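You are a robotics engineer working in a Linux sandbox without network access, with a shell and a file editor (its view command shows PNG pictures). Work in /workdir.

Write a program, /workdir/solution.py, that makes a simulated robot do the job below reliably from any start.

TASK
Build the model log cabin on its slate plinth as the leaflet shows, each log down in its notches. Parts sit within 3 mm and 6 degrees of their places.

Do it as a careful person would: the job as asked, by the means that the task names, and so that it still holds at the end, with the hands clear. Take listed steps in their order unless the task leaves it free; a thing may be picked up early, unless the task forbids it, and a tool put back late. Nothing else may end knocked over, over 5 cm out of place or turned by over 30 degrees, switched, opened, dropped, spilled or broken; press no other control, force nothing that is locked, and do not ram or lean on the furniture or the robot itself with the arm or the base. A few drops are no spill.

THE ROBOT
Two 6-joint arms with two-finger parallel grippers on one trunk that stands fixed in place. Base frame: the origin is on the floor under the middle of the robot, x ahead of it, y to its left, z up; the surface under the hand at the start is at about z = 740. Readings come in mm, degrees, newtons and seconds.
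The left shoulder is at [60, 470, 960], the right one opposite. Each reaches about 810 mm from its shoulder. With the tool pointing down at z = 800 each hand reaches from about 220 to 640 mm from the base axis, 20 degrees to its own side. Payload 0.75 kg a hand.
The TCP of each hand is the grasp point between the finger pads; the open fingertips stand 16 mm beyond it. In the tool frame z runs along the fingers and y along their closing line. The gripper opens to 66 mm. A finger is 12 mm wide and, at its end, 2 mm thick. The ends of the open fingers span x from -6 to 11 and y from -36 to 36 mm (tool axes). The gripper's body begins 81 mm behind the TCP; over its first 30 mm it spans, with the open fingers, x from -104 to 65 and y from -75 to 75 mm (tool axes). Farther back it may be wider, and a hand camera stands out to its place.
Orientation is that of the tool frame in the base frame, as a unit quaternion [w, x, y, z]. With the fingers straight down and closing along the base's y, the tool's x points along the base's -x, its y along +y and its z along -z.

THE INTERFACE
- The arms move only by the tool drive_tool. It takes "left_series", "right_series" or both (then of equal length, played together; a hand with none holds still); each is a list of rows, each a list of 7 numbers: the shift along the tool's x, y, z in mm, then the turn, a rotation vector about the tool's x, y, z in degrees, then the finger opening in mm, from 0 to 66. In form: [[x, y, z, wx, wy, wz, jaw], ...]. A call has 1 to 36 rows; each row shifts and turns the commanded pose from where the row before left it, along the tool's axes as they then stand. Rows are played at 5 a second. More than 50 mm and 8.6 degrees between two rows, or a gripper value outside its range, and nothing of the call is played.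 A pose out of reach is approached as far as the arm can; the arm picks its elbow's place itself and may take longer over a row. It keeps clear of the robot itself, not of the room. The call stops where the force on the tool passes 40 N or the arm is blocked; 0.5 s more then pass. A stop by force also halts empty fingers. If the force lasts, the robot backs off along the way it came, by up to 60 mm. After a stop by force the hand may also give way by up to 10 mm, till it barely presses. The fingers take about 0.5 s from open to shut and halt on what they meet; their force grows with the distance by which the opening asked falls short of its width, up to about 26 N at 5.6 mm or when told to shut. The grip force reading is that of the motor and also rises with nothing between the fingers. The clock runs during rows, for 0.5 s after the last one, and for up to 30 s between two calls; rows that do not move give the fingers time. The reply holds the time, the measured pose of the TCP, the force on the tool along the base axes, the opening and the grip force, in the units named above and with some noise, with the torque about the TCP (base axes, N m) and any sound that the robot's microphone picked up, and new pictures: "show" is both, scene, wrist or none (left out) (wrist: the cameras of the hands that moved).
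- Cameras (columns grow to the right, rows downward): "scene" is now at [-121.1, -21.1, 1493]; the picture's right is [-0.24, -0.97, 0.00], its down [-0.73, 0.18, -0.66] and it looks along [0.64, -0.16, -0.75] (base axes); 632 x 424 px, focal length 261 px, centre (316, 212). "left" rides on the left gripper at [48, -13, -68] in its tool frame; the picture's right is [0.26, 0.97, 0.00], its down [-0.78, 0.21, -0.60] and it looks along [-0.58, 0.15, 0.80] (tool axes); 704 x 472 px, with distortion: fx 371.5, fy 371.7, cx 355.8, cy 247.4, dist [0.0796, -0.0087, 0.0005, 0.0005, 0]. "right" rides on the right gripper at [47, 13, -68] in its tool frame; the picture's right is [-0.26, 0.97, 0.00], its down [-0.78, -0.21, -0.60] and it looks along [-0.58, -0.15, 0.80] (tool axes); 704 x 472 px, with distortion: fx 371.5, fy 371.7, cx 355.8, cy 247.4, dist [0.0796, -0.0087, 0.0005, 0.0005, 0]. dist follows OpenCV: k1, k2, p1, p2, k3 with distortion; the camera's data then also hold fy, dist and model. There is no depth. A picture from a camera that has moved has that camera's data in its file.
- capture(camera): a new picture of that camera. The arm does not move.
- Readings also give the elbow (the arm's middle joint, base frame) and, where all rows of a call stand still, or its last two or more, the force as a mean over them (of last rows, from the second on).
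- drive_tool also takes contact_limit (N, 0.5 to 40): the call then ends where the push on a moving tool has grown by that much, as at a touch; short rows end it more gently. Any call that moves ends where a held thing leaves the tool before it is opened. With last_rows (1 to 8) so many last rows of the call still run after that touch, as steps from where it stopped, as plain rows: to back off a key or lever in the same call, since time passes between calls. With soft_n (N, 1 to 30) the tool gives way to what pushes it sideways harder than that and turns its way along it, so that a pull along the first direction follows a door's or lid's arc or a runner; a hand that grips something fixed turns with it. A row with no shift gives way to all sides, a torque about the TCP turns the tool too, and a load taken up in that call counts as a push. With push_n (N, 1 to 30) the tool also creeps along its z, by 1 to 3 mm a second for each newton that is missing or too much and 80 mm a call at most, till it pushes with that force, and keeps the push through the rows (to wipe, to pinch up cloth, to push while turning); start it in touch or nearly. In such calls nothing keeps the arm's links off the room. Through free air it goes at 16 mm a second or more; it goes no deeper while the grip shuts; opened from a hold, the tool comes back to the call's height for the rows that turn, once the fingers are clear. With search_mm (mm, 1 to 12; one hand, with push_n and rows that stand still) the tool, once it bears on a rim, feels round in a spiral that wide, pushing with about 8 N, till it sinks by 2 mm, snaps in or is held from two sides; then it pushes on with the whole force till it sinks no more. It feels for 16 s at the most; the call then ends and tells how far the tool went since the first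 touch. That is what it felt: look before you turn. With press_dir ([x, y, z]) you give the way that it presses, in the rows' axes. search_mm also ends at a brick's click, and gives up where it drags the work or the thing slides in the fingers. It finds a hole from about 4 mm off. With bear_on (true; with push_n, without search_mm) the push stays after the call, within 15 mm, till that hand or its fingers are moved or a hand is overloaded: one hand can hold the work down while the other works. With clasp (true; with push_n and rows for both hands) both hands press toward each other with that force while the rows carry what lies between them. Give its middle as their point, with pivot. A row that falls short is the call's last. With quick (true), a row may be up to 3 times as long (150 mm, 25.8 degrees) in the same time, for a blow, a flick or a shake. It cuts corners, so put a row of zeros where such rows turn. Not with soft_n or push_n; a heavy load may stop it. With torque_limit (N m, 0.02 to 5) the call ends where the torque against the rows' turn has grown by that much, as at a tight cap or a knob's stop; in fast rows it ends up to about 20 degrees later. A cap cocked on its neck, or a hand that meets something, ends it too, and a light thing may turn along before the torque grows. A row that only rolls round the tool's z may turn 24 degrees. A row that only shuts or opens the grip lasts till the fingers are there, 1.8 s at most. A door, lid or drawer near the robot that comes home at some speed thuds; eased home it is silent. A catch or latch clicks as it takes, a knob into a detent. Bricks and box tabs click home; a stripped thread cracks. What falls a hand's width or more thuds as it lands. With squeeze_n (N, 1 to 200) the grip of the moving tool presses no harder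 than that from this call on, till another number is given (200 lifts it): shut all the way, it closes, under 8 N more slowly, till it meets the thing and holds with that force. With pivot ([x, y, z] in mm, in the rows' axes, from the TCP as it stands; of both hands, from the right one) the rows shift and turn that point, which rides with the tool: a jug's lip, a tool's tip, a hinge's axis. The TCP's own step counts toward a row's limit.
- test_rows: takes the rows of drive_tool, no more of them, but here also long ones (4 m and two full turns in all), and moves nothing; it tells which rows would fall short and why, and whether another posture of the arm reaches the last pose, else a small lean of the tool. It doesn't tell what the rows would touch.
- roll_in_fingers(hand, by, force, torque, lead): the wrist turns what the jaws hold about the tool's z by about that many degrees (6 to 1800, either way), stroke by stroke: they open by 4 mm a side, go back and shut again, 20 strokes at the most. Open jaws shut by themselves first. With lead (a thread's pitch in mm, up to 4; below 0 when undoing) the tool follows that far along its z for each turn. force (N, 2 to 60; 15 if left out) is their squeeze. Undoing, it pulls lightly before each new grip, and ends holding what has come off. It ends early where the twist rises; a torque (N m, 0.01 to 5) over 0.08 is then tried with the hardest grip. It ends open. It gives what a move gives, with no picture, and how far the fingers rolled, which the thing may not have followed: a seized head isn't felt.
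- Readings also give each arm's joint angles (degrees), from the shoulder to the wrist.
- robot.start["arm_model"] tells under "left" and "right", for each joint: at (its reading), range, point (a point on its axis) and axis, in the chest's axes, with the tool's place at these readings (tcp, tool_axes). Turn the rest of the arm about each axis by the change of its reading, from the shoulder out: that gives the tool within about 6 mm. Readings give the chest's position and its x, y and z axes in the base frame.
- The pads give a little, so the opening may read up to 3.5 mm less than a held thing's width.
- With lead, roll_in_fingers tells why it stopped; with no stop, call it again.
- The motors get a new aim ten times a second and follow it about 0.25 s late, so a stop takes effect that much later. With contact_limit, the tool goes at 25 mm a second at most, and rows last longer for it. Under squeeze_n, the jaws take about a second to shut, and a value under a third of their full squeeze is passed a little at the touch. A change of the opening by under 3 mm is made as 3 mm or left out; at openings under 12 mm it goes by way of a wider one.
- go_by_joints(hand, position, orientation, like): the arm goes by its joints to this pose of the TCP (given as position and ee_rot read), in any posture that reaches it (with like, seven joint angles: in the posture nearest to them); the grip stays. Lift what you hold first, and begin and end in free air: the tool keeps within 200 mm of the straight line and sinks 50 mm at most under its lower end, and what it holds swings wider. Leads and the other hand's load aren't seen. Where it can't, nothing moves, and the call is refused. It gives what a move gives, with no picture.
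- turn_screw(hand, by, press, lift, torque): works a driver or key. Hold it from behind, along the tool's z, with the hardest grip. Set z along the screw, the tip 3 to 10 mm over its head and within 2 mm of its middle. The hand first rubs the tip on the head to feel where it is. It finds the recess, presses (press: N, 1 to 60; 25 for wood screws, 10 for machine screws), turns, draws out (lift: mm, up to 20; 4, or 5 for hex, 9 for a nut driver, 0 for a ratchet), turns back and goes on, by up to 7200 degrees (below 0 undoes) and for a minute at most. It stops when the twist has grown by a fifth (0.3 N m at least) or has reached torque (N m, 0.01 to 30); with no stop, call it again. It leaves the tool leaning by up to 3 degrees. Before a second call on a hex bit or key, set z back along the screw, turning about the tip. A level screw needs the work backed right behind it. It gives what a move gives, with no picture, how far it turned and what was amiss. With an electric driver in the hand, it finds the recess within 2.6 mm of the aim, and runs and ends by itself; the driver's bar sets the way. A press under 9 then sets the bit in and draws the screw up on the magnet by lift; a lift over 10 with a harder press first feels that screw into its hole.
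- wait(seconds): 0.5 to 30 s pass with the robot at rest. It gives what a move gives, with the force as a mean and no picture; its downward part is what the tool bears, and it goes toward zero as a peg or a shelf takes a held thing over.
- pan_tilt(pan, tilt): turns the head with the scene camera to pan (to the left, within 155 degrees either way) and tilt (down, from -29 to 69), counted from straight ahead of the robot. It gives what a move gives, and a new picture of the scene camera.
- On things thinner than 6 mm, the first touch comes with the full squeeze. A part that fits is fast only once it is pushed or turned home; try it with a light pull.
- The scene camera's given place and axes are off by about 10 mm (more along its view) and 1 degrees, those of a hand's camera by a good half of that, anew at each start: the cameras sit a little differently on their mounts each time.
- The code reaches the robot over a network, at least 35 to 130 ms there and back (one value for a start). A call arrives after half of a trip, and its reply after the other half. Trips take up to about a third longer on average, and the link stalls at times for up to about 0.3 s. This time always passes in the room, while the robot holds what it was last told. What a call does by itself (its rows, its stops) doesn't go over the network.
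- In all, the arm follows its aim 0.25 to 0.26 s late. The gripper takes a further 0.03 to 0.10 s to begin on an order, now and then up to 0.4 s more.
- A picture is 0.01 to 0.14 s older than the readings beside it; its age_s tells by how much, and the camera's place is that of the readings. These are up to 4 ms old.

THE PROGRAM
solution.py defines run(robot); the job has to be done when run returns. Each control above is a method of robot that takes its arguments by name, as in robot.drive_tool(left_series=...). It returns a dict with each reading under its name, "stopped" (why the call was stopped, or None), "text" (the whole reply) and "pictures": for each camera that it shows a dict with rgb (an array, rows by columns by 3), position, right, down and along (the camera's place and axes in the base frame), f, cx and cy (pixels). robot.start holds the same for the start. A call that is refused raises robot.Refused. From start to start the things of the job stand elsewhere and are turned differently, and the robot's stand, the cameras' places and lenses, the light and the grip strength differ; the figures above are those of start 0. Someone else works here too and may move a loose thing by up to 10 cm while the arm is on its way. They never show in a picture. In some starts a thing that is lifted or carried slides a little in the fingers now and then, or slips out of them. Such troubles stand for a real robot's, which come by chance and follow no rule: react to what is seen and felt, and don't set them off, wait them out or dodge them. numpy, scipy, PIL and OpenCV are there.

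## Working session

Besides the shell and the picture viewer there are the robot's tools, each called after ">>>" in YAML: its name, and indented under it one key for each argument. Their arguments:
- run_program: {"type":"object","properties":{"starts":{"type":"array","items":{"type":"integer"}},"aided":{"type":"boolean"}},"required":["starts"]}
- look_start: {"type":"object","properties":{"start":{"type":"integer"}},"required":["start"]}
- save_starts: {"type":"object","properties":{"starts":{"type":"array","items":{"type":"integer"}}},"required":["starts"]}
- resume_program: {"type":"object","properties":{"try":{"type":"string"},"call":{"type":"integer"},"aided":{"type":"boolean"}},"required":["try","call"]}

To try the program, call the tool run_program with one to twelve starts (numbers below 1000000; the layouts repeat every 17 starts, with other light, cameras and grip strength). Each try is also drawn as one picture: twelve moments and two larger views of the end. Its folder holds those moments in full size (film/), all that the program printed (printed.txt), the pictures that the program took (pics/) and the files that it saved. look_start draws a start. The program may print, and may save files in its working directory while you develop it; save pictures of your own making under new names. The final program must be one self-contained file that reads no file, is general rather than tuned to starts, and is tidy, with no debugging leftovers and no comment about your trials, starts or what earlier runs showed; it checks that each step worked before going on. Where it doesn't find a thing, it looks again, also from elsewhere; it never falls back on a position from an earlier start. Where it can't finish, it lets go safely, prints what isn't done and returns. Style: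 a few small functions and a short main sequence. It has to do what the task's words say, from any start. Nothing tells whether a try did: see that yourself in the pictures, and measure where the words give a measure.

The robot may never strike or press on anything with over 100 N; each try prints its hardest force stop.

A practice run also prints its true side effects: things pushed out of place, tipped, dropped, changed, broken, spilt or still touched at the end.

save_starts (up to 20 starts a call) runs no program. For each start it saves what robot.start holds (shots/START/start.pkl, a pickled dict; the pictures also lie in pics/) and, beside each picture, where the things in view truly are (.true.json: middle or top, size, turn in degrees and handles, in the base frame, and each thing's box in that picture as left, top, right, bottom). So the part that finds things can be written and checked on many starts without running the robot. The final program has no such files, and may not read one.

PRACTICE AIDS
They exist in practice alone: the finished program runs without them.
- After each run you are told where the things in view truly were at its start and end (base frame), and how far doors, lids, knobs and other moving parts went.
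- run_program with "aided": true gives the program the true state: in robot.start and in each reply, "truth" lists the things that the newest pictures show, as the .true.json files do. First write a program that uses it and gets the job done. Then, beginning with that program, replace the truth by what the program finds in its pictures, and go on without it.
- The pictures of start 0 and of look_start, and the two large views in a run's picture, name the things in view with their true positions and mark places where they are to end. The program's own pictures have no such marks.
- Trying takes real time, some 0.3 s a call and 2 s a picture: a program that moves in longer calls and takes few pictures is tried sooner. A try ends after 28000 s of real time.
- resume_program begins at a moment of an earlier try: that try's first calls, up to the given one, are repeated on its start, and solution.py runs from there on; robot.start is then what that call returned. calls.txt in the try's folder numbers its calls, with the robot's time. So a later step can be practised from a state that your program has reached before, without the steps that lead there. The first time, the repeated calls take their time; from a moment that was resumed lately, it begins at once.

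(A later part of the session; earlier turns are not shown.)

View /workdir/dev/v.png

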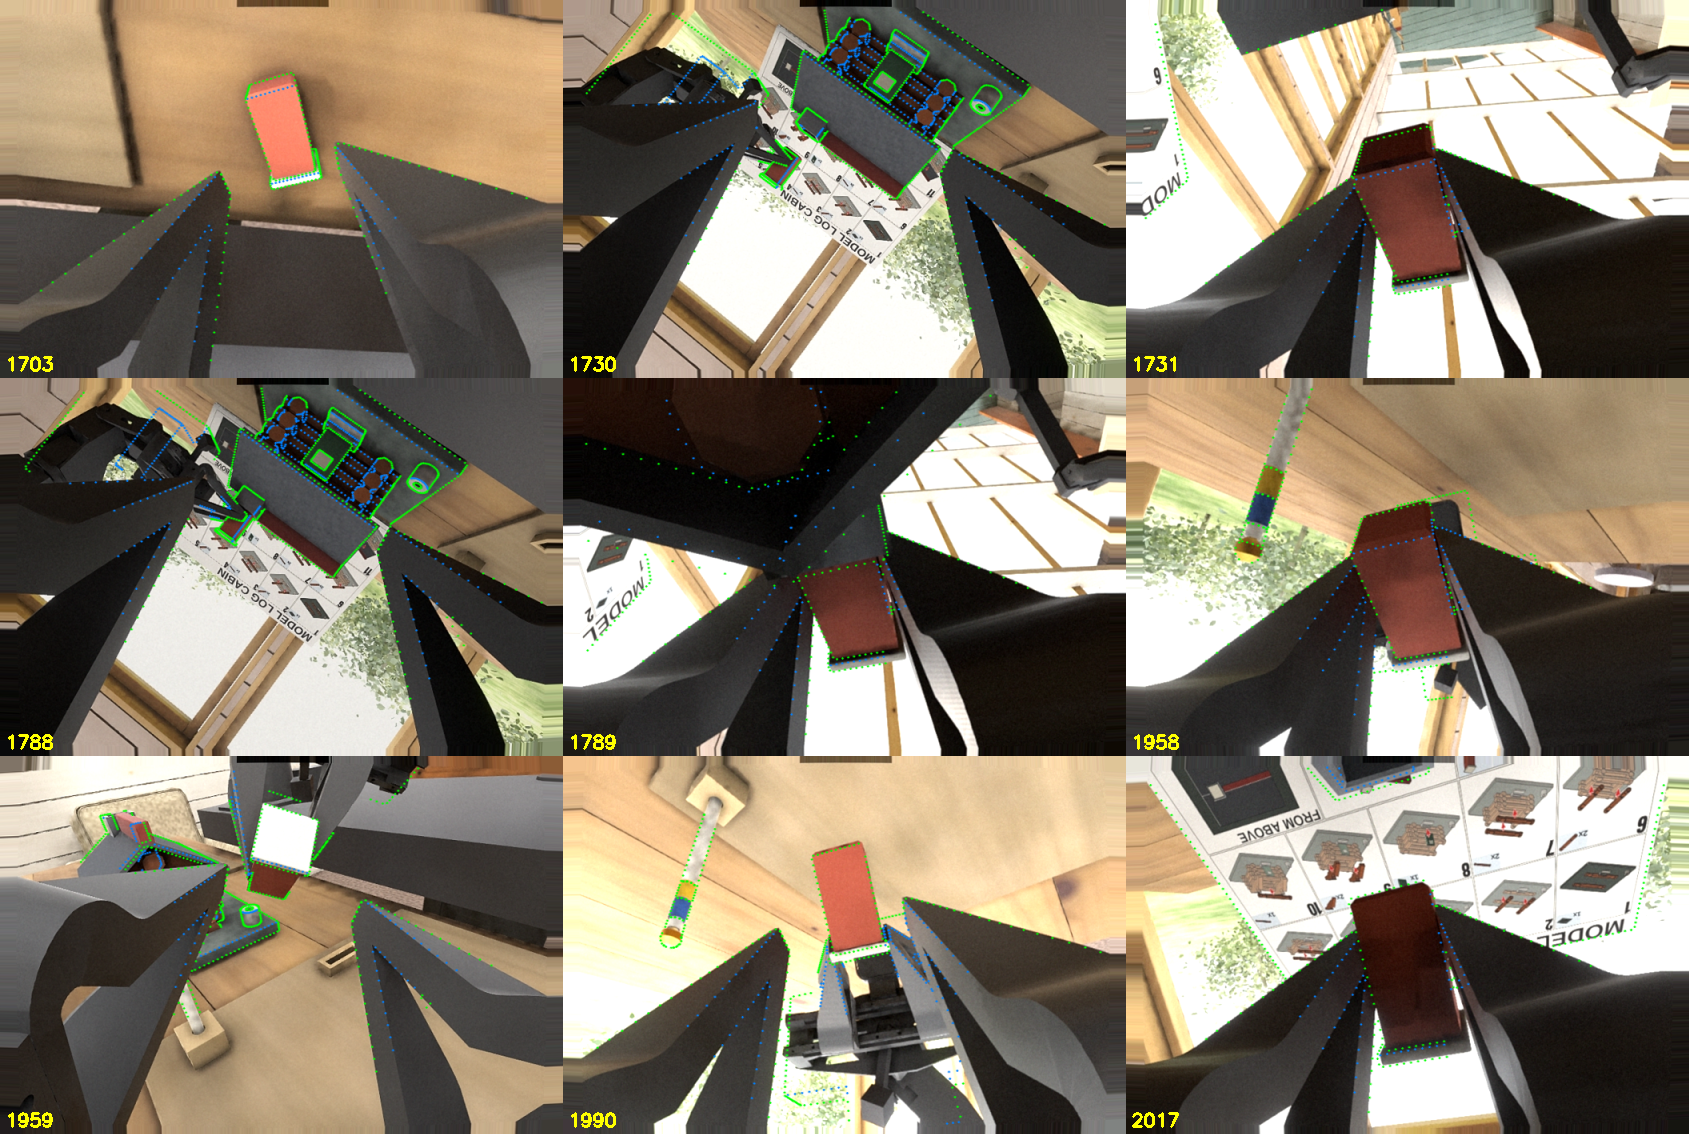

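```bash
cd /workdir; cat src/g_planning.py src/e_bench.py
```

```text
# ---------------------------------------------------------------- choosing grips

HOPELESS = 90.  # no plan may cost more


def crowding(gaps):
    return np.maximum(3 - gaps, 0) ** 2 / 3


def back(T, distance):
    return T @ pose(-distance * Z)


def raised(T, height):
    return pose(height * Z) @ T


def access(bench, arm, tools, jaws, things, margin=0):
    """What it costs to work at each tool pose with the jaws that wide, among these things."""
    q = arm.solve(np.array([tools, back(tools, 25), back(tools, 60), raised(tools, 50)]))
    cost = strain(q).max(0) + 3 * (1 + tools[..., 2, 2])
    cost[(cost > 25) | (tools[..., 2, 2] > .3)] = np.inf
    for jaw in np.unique(jaws):
        k = np.isfinite(cost) & (jaws == jaw)
        if k.any():
            cost[k] += crowding(np.min([bench.gaps(arm, p[k], jaw, things=things) for p in q], 0) - margin).sum(-1)
    return cost


def seating(bench, arm, part, tools, widths):
    """What it costs to set the part in with each tool pose; the fingers must keep off the cabin both shut and open."""
    things = [t for t in bench.things if t is not part]
    return np.maximum(*(access(bench, arm, tools, widths + more, things, 2) for more in (0, 16)))


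@cache
def passing(kind):
    """What it costs to take a part in each way (second and third index) out of each grip (first index)."""
    balls = np.array([hand_balls(width) for width in kind.widths])
    centres, radii = apply(kind.tools, balls[..., :3]), balls[0, :, 3]
    gaps = np.array([between(centres, radii, holder, radii) for holder in centres[0]])
    facing = np.einsum('gi,sti->gst', kind.tools[0, :, :3, 2], kind.tools[..., :3, 2])
    return np.where(gaps > 2, 8 + kind.costs + crowding(gaps - 5) + 2 * np.maximum(facing + .6, 0) ** 2, np.inf)


def prospects(bench, part, seat):
    """For each arm and grip, what it costs to get the part to its seat: at once, and by way of the other hand."""
    kind = part.kind
    direct = {arm: seating(bench, arm, part, seat @ kind.tools, kind.widths).min(0) for arm in bench.arms}
    onward = {arm: np.inf for arm in bench.arms}
    for _ in range(3):
        onward = {bench.other(arm): (passing(kind) + np.minimum(direct[arm], onward[arm])).min((1, 2)) for arm in bench.arms}
    return direct, onward


def plan_pick(bench, parts, seat):
    """The best of these parts to pick, with the arm (its jaws set), the grip and the tool's pose in the part's frame.
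    A log or gable may be taken a little canted, as the fingers turn it square. After setbacks the choice varies."""
    kind, options = parts[0].kind, []
    cants = (np.arange(-21, 22, 7) if kind.paint == LOG else np.zeros(1))[:, None, None]
    tools = nudge(kind.tools @ pose(PAD), cants[..., None] * np.r_[0 * X, X]) @ pose(-PAD)
    for part in parts:
        direct, onward = prospects(bench, part, seat)
        height = max(apply(part.T, kind.corners)[:, 2].min(), FLOORS[0 if settle(part) else 1])
        floor = Thing(ROOM[0].kind, pose((height - TABLE) * Z))
        for arm, more in itertools.product(bench.arms, (16, 7)):
            cost = (access(bench, arm, part.T @ tools, kind.widths + more, [floor, *bench.things])
                    + np.minimum(direct[arm], onward[arm]) + kind.costs + (cants / 6) ** 2 + 14 / more)
            cost += RANDOM.uniform(0, 4 * bench.setbacks, len(kind.costs))
            for k in zip(*np.unravel_index(np.argsort(cost, None)[:40], cost.shape)):
                options.append((cost[k], part, arm, k[2], kind.widths[k[2]] + more, tools[k]))
    for cost, part, arm, grip, jaw, tool in sorted((o for o in options if o[0] < HOPELESS), key=lambda o: o[0]):
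        if abs(arm.jaw - jaw) > 1:
            arm.set_jaw(jaw)
        if arm.allows([arm.solve(pose(-2 * X) @ back(part.T @ tool, d)) for d in (60, 30, -3)]):
            P('plan', arm.name, kind.name, part.T[:3, 3], 'cost %.1f grip %d jaw %.0f' % (cost, grip, jaw), arm.solve(part.T @ tool), (part.T @ tool)[:3, 2], 'cant %.0f' % norm(offset(tool, kind.tools[:, grip])[:, 3:], axis=1).min()) ##
            return part, arm, grip, tool
    raise Failed(f'there is no way to grip the {kind.name}')


def plan_pass(bench, giver, worth):
    """The giver's posture for handing its part over, the taker's grip, and the taker's pose in the part's frame."""
    taker, kind, options = bench.other(giver), giver.load.kind, []
    costs = passing(kind)[giver.grip] + worth
    places = pose(RANDOM.uniform((350, -90, 840), (460, 90, 1000), (4000, 3)), Rotation.random(4000, RANDOM).as_matrix())
    q, away = giver.solve(places), giver.solve(back(places, 80))
    ease = np.maximum(strain(q), strain(away)) + (places[:, 2, 3] - TABLE) / 40 + np.abs(q - giver.q).max(1) / 100
    k = np.argsort(ease)[:700]
    k = k[bench.gaps(giver, np.array([q[k], away[k]]), 50, True).min((0, 2)) > 28]
    for twin, grip in zip(*np.unravel_index(np.argsort(costs, None)[:16], costs.shape)):
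        tools = places[k] @ giver.hold @ kind.tools[twin, grip]
        p = taker.solve(np.array([tools, back(tools, 90)]))
        cost = costs[twin, grip] + ease[k] + strain(p).max(0) + np.abs(p[0] - taker.q).max(1) / 100 + np.ptp(p, axis=0).max(1) / 30
        options += [(cost[j], q[k[j]], p[:, j], grip, kind.tools[twin, grip]) for j in np.argsort(cost)[:60]]
    things = [t for t in bench.things if t is not giver.load]
    for cost, q, p, grip, tool in sorted(options, key=lambda o: o[0]):
        if cost < HOPELESS and bench.gaps(taker, p, 50, things=things).min() > 28:
            P('pass', 'cost %.1f grip %d' % (cost, grip), q, p[0], giver.tool(q)[:3, 3]) ##
            return q, grip, tool
    raise Failed(f'there is no way to hand the {kind.name} over')


# ---------------------------------------------------------------- the bench: what is known, and moving about in it

ROOM = [Thing(Shape([(WOOD, box(2000, 2000, (0, TABLE)))]), np.eye(4)),
        Thing(Shape([(MASK, box((-400, 152), 800, (0, 835))),
                     *((MASK, lathe(r, (835, z)) + (60, y, 0)) for y in (470, -470) for r, z in ((104, 846), (66, 915)))]), np.eye(4))]
KEEP_OFF = Thing(Shape([(MASK, box((-400, 178), 800, (0, 828))),  # where the robot lets no hand go, by its readings
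                        *((MASK, lathe(113, (0, 865)) + (60, y, 0)) for y in (470, -470))]), np.eye(4))
UNSEEN = Thing(Shape([(MASK, box(2000, 2000, (0, 880))), (MASK, box((560, 2000), 2000, (0, 1030)))]), np.eye(4))
SITE = Shape([(MASK, box(120, (-107, 83), (0, 185)))])  # the room that the finished cabin takes
GAZES = [(lean, rot(rot(way * Z) @ (lean * X)) @ rot(spin * Z) @ rot(180 * Y)) for spin in range(0, 360, 30)
         for lean, way in [(0, 0), *itertools.product((20, 40, 60, 80), range(0, 360, 30))]]


class Bench:
    """The two arms and the things known to be on the table; built maps the steps done to their parts, and troubles tells
    for each trouble how many steps were done by then."""

    def __init__(self, robot):
        self.robot, self.arms = robot, [Arm(robot, 'right'), Arm(robot, 'left')]
        self.things, self.built, self.room, self.troubles = [], {}, [*ROOM, UNSEEN], []

    def other(self, arm):
        return self.arms[arm is self.arms[0]]

    def all(self, kind):
        return [thing for thing in self.things if thing.kind is kind]

    @property
    def plinth(self):
        return self.all(PLINTH)[0]

    @property
    def cabin(self):
        return [self.plinth, *self.built.values()]

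    @property
    def loose(self):
        return [thing for thing in self.things if thing.kind.grips and thing not in self.built.values()]

    @property
    def setbacks(self):
        return self.troubles.count(len(self.built))

    def seat(self, step):
        return self.plinth.T @ STEPS[step].seat

    def strike_off(self, step):
        """Takes a step as not done, along with all that rest on it."""
        self.built.pop(step, None)
        for above in [s for s in self.built if step in STEPS[s].bearers]:
            self.strike_off(above)

    def on_site(self, thing):
        return Thing(SITE, self.plinth.T).distance([thing.middle])[0] < 0

    def gaps(self, arm, q, jaw, loaded=False, things=None):
        """For each posture, how far the arm stays from each thing."""
        hand, balls = hand_balls(jaw), arm.balls(q, jaw, loaded)
        gaps = [thing.clearance(*balls) for thing in (things or self.things) + self.room if thing is not arm.load]
        return np.stack([*gaps, KEEP_OFF.clearance(apply(arm.fk(q), hand[:, :3]), hand[:, 3])], -1)

    def leeway(self, arm, q):
        """For each posture, how far the arm and its load stay from each thing and from the other arm."""
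        other = self.other(arm)
        aside = between(*arm.balls(q, arm.gap, True), *other.balls(other.q, other.gap, True))
        return np.concatenate([self.gaps(arm, q, max(arm.gap, arm.jaw), True), aside[..., None]], -1)

    def route(self, arm, goal):
        """Postures that lead to the goal with room to spare: as low as may be, or else by some detour. A load goes
        straight if it can, so that it stays over the table."""
        up, ends, tried = np.array([0, -1, 0, 0, 1, 0]), np.array([arm.q, goal]), []
        arcs = [ends + rise * up for rise in (0, 5, 10, 16, 24, 34)]
        detours = [np.linspace(*ends, 3) + RANDOM.uniform(0, 20, (3, 1)) * up + RANDOM.normal(0, [[5], [15], [5]], (3, 6))
                   for _ in range(60)]
        need = np.minimum(14, self.leeway(arm, ends).min(0) - 1)
        for way in [arm.straight(arc) for arc in arcs[:4] if arm.load] + arcs + detours:
            way = [*np.clip(way, LOWEST - 4, HIGHEST + 4), goal]
            tried.append((self.leeway(arm, arm.ramp([arm.q, *way], 18)).min(0), way))
            if (tried[-1][0] > need).all():
                break
        leeway, way = max(tried, key=lambda t: min(t[0] - need))
        if len(tried) > 6 - 2 * bool(arm.load) or leeway.min() < 8: P('  route', arm.name, len(tried), 'leeway %.1f need %.1f short %.1f' % (leeway.min(), need.min(), max(need - leeway))) ##
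        if (leeway < np.minimum(need - 2, 2)).any():
            raise Failed(f'there is no clear way for the {arm.name} arm')
        return way

    def travel(self, arm, goal):
        """Moves an arm to a posture; the other one goes home first if it is in the way."""
        other = self.other(arm)
        near = between(*arm.balls(np.linspace(arm.q, goal, 8), 66), *other.balls(other.q, 66)).min() < 90
        if near and not other.load and not other.at_home:
            other.move(self.route(other, other.home))
        arm.move(self.route(arm, goal))

    def go_home(self):
        for arm in self.arms:
            if not arm.at_home:
                self.travel(arm, arm.home)
            arm.resync()

    def snap(self, arm):
        picture = self.robot.capture(camera=arm.name)['pictures'][arm.name]
        if len(arm.colours) < 6:
            arm.colours.append(cv2.blur(picture['rgb'].astype(np.float32), (5, 5))[::5, ::5])
            arm.balance = white_balance(np.vstack(arm.colours))
        note(self) ##
        return View(picture, arm, self.other(arm))

    def screened(self, point, eyes):
        """Whether the parts built around the point, or the robot's trunk, hide it from each eye."""
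        screens = [t for t in (*self.built.values(), Thing(ROOM[1].kind, pose(12 * Z))) if t.distance([point], -np.inf)[0] > 0]
        return sum(t.kind.cast(pose(-point) @ t.T, eyes - point)[0] < 1 for t in screens) > np.zeros(len(eyes))

    def viewpoint(self, arm, target, distance, side):
        """The cost and posture of the best look at the target points from that far, as nearly as may be from that side."""
        leans, turns = map(np.array, zip(*GAZES))
        sight_line, other, points = arm.eye[:3, :3] @ unit(np.array([0, -.27, 1])), self.other(arm), np.atleast_2d(target)
        tools = pose(points.mean(0) - turns @ (arm.eye[:3, 3] + distance * sight_line), turns)
        q, (x, y, z) = arm.solve(tools), apply(inv(tools @ arm.eye), points).T
        hidden = (np.abs(y) > .6 * z) | (np.abs(x) > np.where(y < -.1 * z, .9 * z, .33 * z + .4 * y))
        cost = (strain(q) / 2 + (leans / 35) ** 2 + np.abs(q - arm.q).max(1) / 300 + distance / 40 + 4 * bool(arm.load)
                + 25 * (1 + turns @ sight_line @ unit(side)) + 20 * hidden.mean(0))
        k = np.argsort(cost)[:120]
        cost[k] += 20 * np.mean([self.screened(point, (tools[k] @ arm.eye)[:, :3, 3]) for point in points[::3]], 0)
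        cost[k] += 100 * (self.gaps(arm, q[k], 66, True).min(1) < 16)
        cost[k] += 100 * bool(other.load) * (between(*arm.balls(q[k], 66), *other.balls(other.q, 66, True)) < 50)
        return cost[k].min(), q[k[cost[k].argmin()]]

    def look(self, target, distances, sides, arms=None):
        """A list with one view of the target, from the best of these distances and sides; empty if no arm gets there."""
        options = itertools.product(arms or self.arms, np.atleast_1d(distances), np.atleast_2d(sides))
        (cost, q), arm = min(((self.viewpoint(arm, target, *rest), arm) for arm, *rest in options), key=lambda o: o[0][0])
        if cost > 100:
            return []
        arm.jaw = arm.jaw if arm.load else 66.
        self.travel(arm, q)
        return [self.snap(arm)]


def between(centres, radii, other_centres, other_radii):
    """The least distance between two sets of balls; the first may be a stack of sets."""
    d = cdist(centres.reshape(-1, 3), other_centres) - other_radii
    return (d.min(1).reshape(centres.shape[:-1]) - radii).min(-1)


def side(bearing, slant=22):
    return rot(bearing * Z) @ rot(slant * Y) @ Z
```

```bash
cd /workdir; sed -n 1814,2117p runs/038_start166/out.txt | grep -v "creep\|slack\|resync" | cut -c1-190 | head -90
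```

```text
TROUBLE the chimney does not show in the hand call 2017 
plinth 0.78 [ 0.14 -0.22  0.02 -0.01  0.   -0.07]
INSPECT 16 roof 0.79 0.81 [-5.77 -4.19 -0.19 -0.06 -0.02 -1.66] off 7.1 rise -0.1 call 2055
  ALL 0.5 1.2 0.9 0.6 0.8 0.4 0.3 1.2 0.9 0.1 1.1 1.4 1.5 0.2 0.5 0.6 tilt [ 0.   -0.01] z 740.0
INSPECT 15 long log 0.00 0.80 [ 0.3  -0.57  0.23 -0.41  0.07 -1.27] off 0.7 rise 0.4 call 2061
  ALL 1.0 1.1 0.9 0.5 1.4 0.4 0.3 1.3 1.0 0.2 1.1 1.4 1.6 0.2 0.4 tilt [ 0.01 -0.02] z 740.0
INSPECT 13 gable 0.00 0.83 [-0.2  -0.07  0.14  0.01  0.18 -0.12] off 0.2 rise 0.2 call 2067
INSPECT 14 gable 0.00 0.83 [ 0.17  0.34  0.11  0.07 -0.21 -0.3 ] off 0.3 rise 0.2 call 2067
  ALL 1.4 1.1 0.9 0.4 1.4 0.4 0.2 1.3 1.0 0.3 1.1 1.5 1.7 tilt [ 0.02 -0.01] z 740.0
INSPECT 12 door 0.62 0.77 [-0.09 -0.43 -0.    0.56 -0.03 -0.64] off 0.7 rise 0.0 call 2073
  ALL 1.3 1.2 1.2 0.3 3.1 1.8 0.5 1.7 1.3 1.3 1.5 1.8 0.7 tilt [ 0.04 -0.01] z 740.0
INSPECT 10 long log 0.00 0.82 [-1.07 -1.06 -0.13 -2.27 -0.12 -0.53] off 1.5 rise 0.5 call 2079
INSPECT 11 long log 0.00 0.82 [-1.38 -1.24  0.19  0.3  -0.05  0.17] off 1.9 rise 0.3 call 2079
  ALL 1.3 1.1 1.2 0.3 3.1 1.8 0.5 1.7 1.4 1.3 0.7 tilt [ 0.04 -0.01] z 740.0
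INSPECT 8 short log 0.00 0.84 [-0.47 -1.22  0.41 -0.02 -0.11 -0.42] off 1.4 rise 0.5 call 2085
INSPECT 9 short log 0.00 0.84 [-0.39 -1.24  0.06 -0.06 -0.4  -0.38] off 1.3 rise 0.2 call 2085
  ALL 1.3 1.1 1.2 0.3 3.1 1.7 0.5 1.7 0.7 tilt [ 0.04 -0.01] z 739.9
INSPECT 6 long log 0.00 0.83 [-0.37 -0.22  0.17 -0.35 -0.13 -0.42] off 0.5 rise 0.4 call 2091
INSPECT 7 long log 0.00 0.83 [-1.29 -1.06  0.16  0.39 -0.08 -0.06] off 1.7 rise 0.3 call 2091
  ALL 1.3 1.1 1.2 0.3 3.1 1.7 0.7 tilt [ 0.04 -0.02] z 739.9
INSPECT 4 short log 0.00 0.82 [-1.79 -2.46  0.36  0.11 -0.22 -0.21] off 3.1 rise 0.5 call 2098
INSPECT 5 short log 0.00 0.82 [-1.2  -1.15  0.12 -0.01 -0.15 -0.09] off 1.7 rise 0.2 call 2098
  ALL 1.4 1.1 1.2 0.3 0.7 tilt [ 0.04 -0.02] z 739.9
INSPECT 2 long log 0.00 0.82 [-0.95 -0.56  0.26  0.07 -0.1  -0.54] off 1.1 rise 0.4 call 2104
INSPECT 3 long log 0.00 0.82 [-0.21 -0.09  0.06  0.63 -0.11 -0.54] off 0.2 rise 0.3 call 2104
  ALL 1.4 1.1 0.6 tilt [ 0.04 -0.03] z 739.9
INSPECT 0 short log 0.63 0.78 [-0.86 -1.03  0.44  0.47 -0.04 -0.07] off 1.4 rise 1.0 call 2108
INSPECT 1 short log 0.71 0.78 [-1.11  0.35  0.15  0.35  0.15  0.24] off 1.2 rise 0.6 call 2108
  ALL 1.4 1.2 0.8 tilt [ 0.04 -0.01] z 739.9
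INSPECT 0 short log 0.69 0.76 [-0.63 -1.04  0.67  0.6   0.09 -0.25] off 1.4 rise 1.3 call 2112
INSPECT 1 short log 0.71 0.76 [-1.03  0.45  0.47  0.96  0.12  0.02] off 1.2 rise 1.5 call 2112
  ALL 1.4 1.2 0.8 tilt [ 0.03 -0.02] z 739.9
  explain | leaflet 22092/22723 0.82 [ 539. -264.  745.] [-0.01 -0.    1.  ]
  explain | chimney 1050/894 0.75 [ 314. -606.  760.] [0.   1.   0.05]
  explain | flagpole 311/43 0.75 [454.  15. 749.] [-0. -0.  1.]
survey long log 0.60 | long log 0.62 | short log 0.81 | short log 0.75 | long log 0.00 | long log 0.37 | short log 0.30 | short log 0.78 | long log 0.00 | long log 0.00 | gable 0.03 | gable 
  explain | gable 107/107 0.06 [373. 366. 755.] [0.18 0.98 0.  ] | long log 135/135 0.03 [361. 381. 749.] [ 0. -0.  1.] | short log 136/136 0.03 [343. 355. 749.] [-0. -0.  1.] | gable 112/11
  explain | gable 95/95 0.05 [377. 368. 761.] [ 0.11  0.99 -0.08] | long log 116/116 0.03 [341. 376. 743.] [ 0.04 -0.03  1.  ] | short log 124/124 0.06 [356. 362. 737.] [ 0.06 -0.07  1.  ] |
  explain | gable 209/209 0.31 [ 419. -232.  752.] [-0.15 -0.11  0.98] | gable 219/219 0.26 [ 405. -239.  779.] [ 0.17  0.99 -0.01] | long log 144/144 0.29 [ 407. -206.  766.] [-0. -0.  1.] 
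  explain | short log 5/5 0.00 [738. -97. 770.] [0.27 0.16 0.95]
  explain
  explain
  explain | gable 42/42 0.44 [ 426. -224.  773.] [0.02 1.   0.  ]
  explain | gable 49/49 0.00 [ 390. -214.  740.] [-0. -0.  1.] | gable 60/60 0.00 [ 386. -219.  759.] [0. 1. 0.] | short log 60/60 0.19 [ 410. -242.  759.] [-0. -0.  1.] | gable 56/56 0.30 [
  explain | gable 6/6 0.04 [ 385. -182.  763.] [0.01 1.   0.04] | short log 40/40 0.02 [ 413. -234.  749.] [0. 0. 1.] | gable 38/38 0.14 [ 416. -234.  749.] [0. 0. 1.]
  explain
  explain
  explain
  explain
  explain
  explain
survey long log 0.52 | long log 0.53 | short log 0.51 | short log 0.75 | short log 0.53 | roof 0.75 | leaflet 0.81 | chimney 0.77 | flagpole 0.75 | gable 0.61
  explain | long log 113/113 0.05 [348. 375. 742.] [ 0.13 -0.17  0.98] | short log 143/143 0.04 [359. 363. 723.] [ 0.35  0.03 -0.94] | gable 118/118 0.03 [360. 363. 752.] [ 0.04 -0.01  1.  ]
  explain | long log 135/135 0.03 [349. 373. 747.] [ 0.2  -0.65  0.73] | short log 135/135 0.02 [344. 353. 753.] [0.2  0.01 0.98] | gable 119/119 0.03 [343. 353. 749.] [ 0. -0.  1.]
  explain | gable 105/105 0.18 [ 421. -207.  779.] [0.2  0.98 0.07] | long log 125/125 0.14 [ 416. -223.  822.] [-0.03 -0.1   0.99] | short log 118/118 0.20 [ 425. -230.  813.] [-0.05  0.04 
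  explain | gable 126/126 0.23 [ 410. -250.  780.] [ 0.24 -0.58  0.78] | gable 162/162 0.41 [ 428. -226.  761.] [0.35 0.93 0.12] | long log 123/123 0.10 [ 415. -199.  821.] [0.28 0.36 0.89] 
  explain | gable 146/146 0.45 [ 421. -164.  778.] [-0.02 -0.01  1.  ] | gable 125/125 0.34 [ 417. -162.  791.] [-0.13  0.97  0.2 ] | long log 119/119 0.30 [ 426. -184.  789.] [-0.05 -0.04  
  explain | gable 168/168 0.26 [ 408. -253.  760.] [0.25 0.01 0.97] | gable 152/152 0.40 [ 393. -255.  801.] [-0.07  0.93  0.35] | short log 119/119 0.14 [ 384. -223.  803.] [-0.17 -0.36  0.
  explain | gable 137/137 0.18 [ 415. -238.  754.] [-0.16 -0.49  0.86] | gable 155/155 0.19 [ 417. -250.  788.] [ 0.79 -0.52 -0.33] | short log 106/106 0.08 [ 390. -219.  797.] [ 0.01 -0.23 
  explain | gable 18/18 0.23 [682. -80. 808.] [ 0.4   0.85 -0.34] | short log 13/13 0.25 [ 673. -100.  788.] [ 0.24 -0.83  0.51]
  explain | gable 66/66 0.29 [ 398. -283.  794.] [-0.15 -0.26  0.95] | gable 89/89 0.39 [ 408. -283.  799.] [0.15 0.94 0.32] | long log 69/69 0.36 [ 409. -237.  776.] [-0.36  0.75  0.56]
  explain | gable 15/15 0.18 [679. -83. 798.] [ 0.45  0.89 -0.03] | short log 20/20 0.01 [707. -60. 782.] [0.42 0.13 0.9 ]
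  explain | gable 46/46 0.28 [ 403. -277.  809.] [0.46 0.46 0.76] | gable 80/80 0.38 [ 402. -270.  808.] [0.39 0.81 0.43] | short log 65/65 0.23 [ 405. -270.  805.] [-0.09  0.9  -0.42]
  explain | gable 187/187 0.63 [ 405. -276.  794.] [-0.05  1.   -0.06] | short log 162/162 0.43 [ 405. -271.  792.] [ 0.12 -0.66  0.74]
  explain | long log 10/10 0.56 [ 380. -214.  784.] [-0.09 -0.11  0.99] | short log 8/8 0.44 [ 404. -246.  764.] [0.16 0.38 0.91] | gable 9/9 0.00 [ 405. -244.  749.] [0. 0. 1.]
  explain | short log 22/22 0.42 [ 430. -191.  821.] [-0.16 -0.58  0.8 ]
  explain | gable 18/18 0.43 [ 388. -237.  769.] [-0.48  0.77 -0.42] | short log 8/8 0.21 [ 375. -233.  774.] [-0.43 -0.49  0.76]
  explain | short log 15/15 0.53 [ 437. -195.  815.] [-0.07 -0.48  0.88]
  explain
survey short log 0.72 | roof 0.75 | leaflet 0.81 | chimney 0.77 | flagpole 0.75 | gable 0.56 | gable 0.28 | gable 0.58 | short log 0.56
  explain | gable 573/573 0.12 [ 406. -218.  741.] [-0.05 -0.24  0.97] | gable 702/702 0.13 [ 420. -200.  772.] [ 0.13  0.99 -0.08] | short log 413/413 0.11 [ 395. -194.  767.] [0.06 0.03 1.
  explain
  explain
  explain | gable 562/562 0.15 [ 422. -226.  765.] [-0.14  0.07  0.99] | gable 692/692 0.10 [ 410. -203.  771.] [0.08 1.   0.01] | short log 419/419 0.11 [ 395. -194.  770.] [-0.05 -0.    1.
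  explain | gable 224/224 0.17 [ 407. -263.  783.] [-0.01  0.99  0.1 ]
  explain | gable 38/38 0.10 [ 392. -250.  766.] [ 0.36 -0.02  0.93] | gable 185/185 0.15 [ 409. -261.  787.] [0.03 1.   0.07] | short log 113/113 0.15 [ 409. -241.  780.] [ 0.2  -0.05  0.98
  explain | gable 426/426 0.21 [ 413. -243.  767.] [-0.01 -0.03  1.  ] | gable 425/425 0.14 [ 418. -225.  780.] [ 0.01  1.   -0.  ] | long log 224/224 0.13 [ 393. -241.  773.] [-0.09 -0.12  
  explain | gable 206/206 0.23 [ 406. -202.  744.] [ 0.03 -0.04  1.  ] | gable 272/272 0.34 [ 413. -206.  763.] [0.06 0.98 0.19] | short log 174/174 0.22 [ 413. -225.  760.] [-0.04  0.07  1.
  explain | gable 421/421 0.20 [ 413. -240.  766.] [ 0.09 -0.01  1.  ] | gable 413/413 0.15 [ 410. -253.  778.] [-0.02  0.98  0.17] | short log 253/253 0.20 [ 417. -228.  771.] [0.01 0.06 1.
  explain | gable 292/292 0.33 [ 402. -183.  760.] [-0.09  0.06  0.99] | gable 378/378 0.31 [ 417. -170.  776.] [ 0.01  1.   -0.01]
  explain | gable 459/459 0.20 [ 412. -240.  765.] [-0.08 -0.01  1.  ] | gable 454/454 0.14 [ 412. -250.  774.] [0.07 0.98 0.17] | long log 264/264 0.15 [ 398. -238.  771.] [-0.   -0.13  0.9
  explain | gable 459/459 0.21 [ 413. -240.  764.] [-0.07 -0.    1.  ] | gable 432/432 0.15 [ 412. -250.  776.] [0.01 0.99 0.12] | long log 260/260 0.15 [ 397. -237.  769.] [-0.07 -0.09  0.9
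  explain | gable 369/369 0.32 [ 418. -200.  753.] [-0.05 -0.02  1.  ] | gable 335/335 0.28 [ 413. -202.  766.] [0.07 1.   0.02] | long log 255/255 0.17 [ 416. -207.  771.] [-0.07 -0.05  1. 
  explain | gable 298/298 0.42 [ 413. -213.  754.] [-0.06 -0.08  1.  ] | gable 281/281 0.22 [ 412. -204.  768.] [ 0.17  0.98 -0.08] | long log 183/183 0.18 [ 426. -217.  759.] [-0.  0.  1.] 
survey short log 0.38 | roof 0.73 | leaflet 0.82 | chimney 0.77 | flagpole 0.73
  explain
  explain
  explain | gable 459/459 0.17 [ 426. -231.  769.] [0.01 0.04 1.  ] | gable 675/675 0.13 [ 410. -227.  773.] [-0.15  0.99  0.01] | long log 480/480 0.13 [ 406. -212.  766.] [ 0. -0.  1.] | s
  explain | gable 642/642 0.15 [ 421. -216.  760.] [0.06 0.02 1.  ] | gable 701/701 0.10 [ 419. -200.  772.] [ 0.07  1.   -0.04] | long log 494/494 0.10 [ 413. -216.  766.] [-0.05 -0.    1. 
  explain | gable 353/353 0.20 [ 405. -265.  785.] [0.02 0.99 0.12] | long log 140/140 0.29 [ 407. -219.  784.] [ 0.11 -0.03  0.99] | short log 173/173 0.26 [ 368. -220.  777.] [-0.33  0.06 
```

```bash
cd /workdir; cat src/f_finding.py
```

```text
# ---------------------------------------------------------------- finding things

LEVEL, FREE = np.array([1, 1, 1e-4, 1e-4, 1e-4, 1]), np.ones(6)
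SEEN, GLIMPSED = .55, .3  # the share of its outline that a thing must show to be found, and to be found again


def fit_mount(view):
    """Finds how the camera sits on the hand from the fingers in its picture."""
    arm, gap = view.arm, norm(view.fingers[0].T[:3, 3] - view.fingers[1].T[:3, 3])
    both, fits, view.fingers = Shape(finger(1, gap) + finger(-1, gap)), [], []
    while len(fits) < 40 and (len(fits) < 6 or max(share for share, _ in fits) < .55):
        hand = Thing(both, pose(RANDOM.normal(0, 4 * bool(fits), 3)) @ view.tool)
        fits.append((fit([view], [hand], {hand: doubt([8, 8, 8, .15, .15, .15])}, [(12, 8, 5), (4, 2, 1)])[hand], hand.T))
    arm.mount = inv(max(fits, key=lambda f: f[0])[1]) @ view.T


def guess(eye, ray, witnesses, kind, rest, propped):
    """The pose on this ray from the eye in which the kind best suits the witnesses' colours, resting that way on a floor
    or else propped up on something."""
    def score(poses):
        astray = norm(np.cross(apply(poses, points[:60]) - eye, unit(ray)), axis=2).min(1) > max(11, kind.size / 12)
        return sum(canvas.votes(kind, poses) for canvas in witnesses) - 1e3 * astray
    n, points = 6000 if propped else 1200, kind.skin[0][kind.skin[2] == kind.paint]
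    R = rot(RANDOM.uniform(0, 360, (n, 1)) * Z) @ rot(RANDOM.laplace(0, 12 * propped, (n, 3))) @ rest
    floor = RANDOM.choice(FLOORS, n) + RANDOM.uniform(0, 125 * propped, n) - (R[:, 2] @ kind.corners.T).min(1)
    spot = np.einsum('nij,nj->ni', R, RANDOM.choice(points, n))
    spreads = [(FREE if propped else LEVEL) * [kind.size / 20, kind.size / 30, 4, 5, 5, 6] * s for s in (2, 1.5, 1, .6, .4, .25)]
    return climb(score, pose(meet(eye, ray, (floor if kind.grips else TABLE) + spot[:, 2]) - spot, R),
                 spreads + [FREE * s for s in (2, 2, 1) if kind.grips])


def settle(thing, within=2.5):
    """Makes a thing that is about level on one of the floors lie exactly so; tells whether it is."""
    kind = thing.kind
    ups = (kind.rests[:, None] @ kind.alike[:, :3, :3])[:, :, 2].reshape(-1, 3) @ thing.T[:3, :3].T
    T = nudge(thing.T, np.r_[0, 0, 0, np.degrees(np.cross(ups[ups[:, 2].argmax()], Z))])
    above = apply(T, kind.corners)[:, 2].min() - FLOORS if kind.grips else T[2, 3:] - TABLE
    T[2, 3] -= above[np.abs(above).argmin()]
    level = apart(kind, T, thing.T) < within
    thing.T = T if level else thing.T
    return level


def apart(kind, A, B):
    """How far a corner of the kind moves at most between two poses."""
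    return norm(apply(A, kind.corners) - apply(B, kind.corners), axis=-1).max(-1)


def refit(thing, views, things, width=5, ways=FREE):
    """Fits one thing to the views; returns the share of its outline that was found."""
    scene = [thing, *(t for t in things if t is not thing)]
    fit(views, scene, {thing: doubt(width * ways)}, [(width, 4), (3, 2)], [thing])
    return fit(views, scene, {thing: doubt(3 * (LEVEL if settle(thing) else ways))}, [(3, 1.2)], [thing])[thing]


def mottle(logs, views, things):
    """For each of these guesses at one log, how unevenly lit its faces would be round the notches."""
    sums, count = np.zeros(len(logs)), 1
    for view, end in itertools.product(views, (1, -1)):
        scene = view.scene(things + logs)
        p = apply(scene[logs[0]][1], RANDOM.uniform(-1, 1, (1200, 3)) * [16, 9, 9] + end * (logs[0].kind.high[0] - 22) * X)
        p = p[(p[:, 2] > 20) & view.at(view.valid, view.pixels(p))]
        hits = [cast([scene.pop(log)], p / p[:, 2:]) for log in logs]
        shown = np.max([depth for depth, _, _ in hits], 0) < cast(scene.values(), p / p[:, 2:])[0]
        light = np.log(np.abs(view.at(view.rgb, view.pixels(p[shown]))[:, 0]) + 10)
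        for k, (_, _, normals) in enumerate(hits if len(light) > 200 else []):
            face = np.unique(normals[shown] @ [1, 3.1, 7.7], return_inverse=True)[1]
            sums[k] += len(light) * np.log(np.var(light - (np.bincount(face, light) / np.bincount(face))[face]) + 1e-4)
        count += len(light)
    return sums / count


def try_sides(thing, views, things, width=3, ways=FREE):
    """Like refit, but also tries a log on its other sides."""
    if thing.kind not in LOGS:
        return refit(thing, views, things, width, ways)
    others = [t for t in things if t is not thing]
    trials = [Thing(thing.kind, thing.T @ pose(R=roll)) for roll in thing.kind.rests]
    shares = np.array([refit(trial, views, others, width, ways) for trial in trials])
    likely = [.1 * (abs(trial.T[2, 1]) < .38) + .05 * (trial is trials[0]) for trial in trials]
    best = np.argmax(shares + likely - mottle(trials, views, others) / 2)
    P('  sides', thing.kind.name, shares, mottle(trials, views, others), np.array([t.T[2, 2] for t in trials]), best) ##
    thing.T = trials[best].T
    return shares[best]


def try_lengths(log, views, things, kinds, shifts):
    """Makes a log as long, and shifts it along itself as far, as suits the colours best; returns that shift."""
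    canvases = [Canvas(view, [t for t in things if t is not log] + ROOM[1:]) for view in views]
    trials = {Thing(kind, log.T @ pose(x * X)): x for kind in kinds for x in shifts}
    best = max(trials, key=lambda trial: sum(canvas.gain(trial).sum() for canvas in canvases) - 10 * bool(trials[trial]))
    if best.kind is not log.kind or norm(best.middle - log.middle) > 1: P('  length', log.kind.name, log.middle, '->', best.kind.name, best.middle) ##
    log.kind, log.T = best.kind, best.T
    return trials[best]


def nearest(views, thing, count):
    return sorted(views, key=lambda view: norm(view.T[:3, 3] - thing.middle))[:count]


def overlap(thing, things):
    points = apply(thing.T, thing.kind.skin[0])
    return -min(np.percentile(t.distance(points), 3) for t in things if t is not thing)


def missing(things, kinds):
    return sum(kind.count for kind in kinds) - sum(thing.kind in kinds for thing in things)


def stands(thing):
    """The holder that an upright door or flagpole stands in."""
    return [Thing(STANDS[thing.kind], thing.T)] if thing.kind in STANDS and thing.T[2, 2] > .9 else []


def spot_things(views, things, kinds, propped=False):
    """The things of these kinds that the views show besides the known ones."""
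    canvases, found = [Canvas(view, things + ROOM[1:]) for view in views], []
    for paint, family in itertools.groupby(kinds, lambda kind: kind.paint):
        family, duds = list(family), []
        while missing(things + found, family) > 0 and len(duds) < 14:
            patches = [(canvas, rays, meet(canvas.eye, rays.mean(0), TABLE + 25))
                       for canvas in canvases for rays in canvas.blobs(paint)]
            patches = [p for p in patches if sum(norm(p[2] - dud) < 40 for dud in duds) < 2]
            if not patches:
                break
            canvas, rays, place = max(patches, key=lambda p: len(p[1]) * RANDOM.uniform(.6, 1))
            witnesses = sorted(canvases, key=lambda c: -c.prospect(place) - 9 * (c is canvas))[:16 if paint == PAPER else 7]
            new = explain(canvas.eye, rays[int(len(rays) * RANDOM.uniform(.3, .7))], witnesses, family, things + found, propped)
            new += [stand for thing in new for stand in stands(thing)]
            for thing, canvas in itertools.product(new, canvases):
                canvas.add(thing)
            found += new
            duds += [] if new else [place]
    return found


def explain(eye, ray, witnesses, kinds, things, propped):
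    """A list with the thing that lies on this ray, or with none if colours and outline bear none out."""
    def gain(thing, paint=slice(None)):
        return sum(c.gain(thing)[paint].sum() for c in witnesses)
    guesses = [Thing(kind, guess(eye, ray, witnesses, kind, rest, propped and bool(kind.grips)))
               for kind in kinds for rest in kind.rests[:1 if kind in LOGS else None]]
    guesses += [Thing(g.kind, pose(g.middle, rot(180 * Z)) @ pose(-g.middle) @ g.T) for g in guesses if g.kind in (PLINTH, ROOF)]
    guesses += [Thing(GABLE, pose((*g.middle[:2], FLOORS[1]), rot(np.degrees(np.arctan2(g.T[1, 0], g.T[0, 0])) * Z)))
                for g in guesses if g.kind is SHORT]
    bar = .6 * max(1, *map(gain, guesses))
    shares = {g: refit(g, [c.view for c in witnesses], things + stands(g), 3 + g.kind.size / 25)
              for g in guesses if gain(g) > bar and gain(g, g.kind.paint) > 0}
    P('  explain', *['| %s %d/%d %.2f %s %s' % (g.kind.name, gain(g), gain(g, g.kind.paint), shares[g], g.T[:3, 3].round(), g.T[2, :3]) for g in shares]) ##
    sound = [g for g in shares if shares[g] > SEEN - .1 and gain(g, g.kind.paint) > 0
             and (not g.kind.grips or overlap(g, things + ROOM) < 5)]
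    return sorted(sound, key=lambda g: -gain(g) * shares[g] ** 2 * (4 + settle(g)))[:1]


def calibrate(bench, views, passes):
    """Fits all things that aren't built in to these views; before the building has begun, also the arms' errors."""
    fixed = bench.cabin + bench.arms if bench.built else []
    things = {t: doubt(5 * (LEVEL if settle(t, 2.5 if t.kind.grips else np.inf) else FREE))
              for t in bench.things if t.kind.count and t not in fixed}
    arms = {arm: doubt(ARM_DOUBT) for arm in bench.arms if arm not in fixed}
    return fit(views, bench.things, things | arms | {view: doubt(STEADY + [.4]) for view in views}, passes, things)


def views_around(bench, place, arms):
    return [view for bearing in (180, 270, 0, 90) for view in bench.look(place + 50 * side(bearing, 90), 380, side(bearing), arms)]


def take_bearings(bench):
    """Finds the plinth, and from the views of it how each arm errs."""
    for y in (-200, 200, -500, 500, -350, 0, 350):
        for first in spot_things(bench.look((430, y, TABLE), 400, side(180, 10)), [], [PLINTH]):
            views = [view for arm in bench.arms for view in views_around(bench, first.middle, [arm])]
            seen = {view: plinth.T for view in views for plinth in spot_things([view], [], [PLINTH])}
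            poses = np.array([first.T, *seen.values()])
            plinth = Thing(PLINTH, min(poses, key=lambda T: apart(PLINTH, T, poses).sum()))
            settle(plinth, np.inf)
            views = [view for view in seen if apart(PLINTH, seen[view], plinth.T) < 75]
            P('bearings', [(v.arm.name, round(apart(PLINTH, seen[v], plinth.T))) for v in seen]) ##
            if len(views) > 3 and {view.arm for view in views} == set(bench.arms):
                for view in views:
                    view.error[:6] = offset(plinth.T @ inv(seen[view]) @ view.T, view.T)
                bench.things = [plinth]
                calibrate(bench, views, [(3,), (4, 2), (2, 1)])
                return views
    raise Failed('the plinth is not to be seen')


def check_plinth(bench):
    """Looks whether the plinth is still in its place, and finds it again if not; returns the views."""
    plinth, before = bench.plinth, bench.plinth.T
    views = views_around(bench, plinth.middle, bench.arms)
    share = refit(plinth, views, bench.things, ways=LEVEL)
    P('plinth %.2f' % share, offset(plinth.T, before)) ##
    if share < SEEN:
        plinth.T = next((found.T for found in spot_things(views, [], [PLINTH])), before)
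    for part in bench.built.values():
        part.T = plinth.T @ inv(before) @ part.T
    return views


def sweep(bench, number):
    """Views of the table on both sides of the plinth; each further sweep is wider and from other sides."""
    ys = np.clip(bench.plinth.T[1, 3] + np.linspace(-1, 1, 8 + number) * (420 + 80 * number), -800, 800)
    rows = [(260, 0, ys), (390, 90 + 180 * number, ys[::-1]), (520 + 30 * number, 180, ys)]
    bench.room = [*ROOM, UNSEEN, Thing(SITE, bench.plinth.T)]
    try:
        return [view for x, bearing, row in rows for k, y in enumerate(row)
                for view in bench.look((x, y, TABLE), 300, side(bearing + 40 * (-1) ** (k + number), 20 + 5 * number))]
    finally:
        bench.room = ROOM


def take_stock(bench, views, propped, lenience):
    """Adds the things that the views show, and keeps those whose outlines bear them out; tells whether the kit adds up."""
    bench.things += spot_things(views, bench.things, KINDS, propped)
    for part in bench.loose:
        if part.kind in LOGS and not bench.on_site(part):
            try_lengths(part, nearest(views, part, 16), bench.things, LOGS, np.linspace(-35, 35, 9))
    shares = calibrate(bench, views, [(5, 3), (2, 1.2)])
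    P('survey', ' | '.join('%s %.2f' % (t.kind.name, shares[t]) for t in shares if t not in bench.cabin and t.kind.count)) ##
    usual = np.median([shares[t] for t in bench.loose] or 0)
    sure = [t for t in shares if t not in bench.cabin and missing(bench.things, [t.kind]) >= 0
            and shares[t] > max(SEEN, usual * {LONG: .88, SHORT: .88, GABLE: .8}.get(t.kind, 0)) - lenience]
    bench.things = bench.cabin + sure + [stand for thing in sure for stand in stands(thing)]
    return not missing(bench.things, KINDS)


def survey(bench, views):
    """Finds all loose things anew, looking again until the kit adds up."""
    bench.go_home()
    views, number = views + sweep(bench, 0), 0
    bench.things = bench.cabin + list(filter(bench.on_site, bench.loose))
    while not any(take_stock(bench, views, propped, .04 * number) for propped in (False, False, True)) and number < 3:
        number += 1
        views += sweep(bench, number)
    for part in bench.loose:
        try_sides(part, nearest(views, part, 6), bench.things)
```

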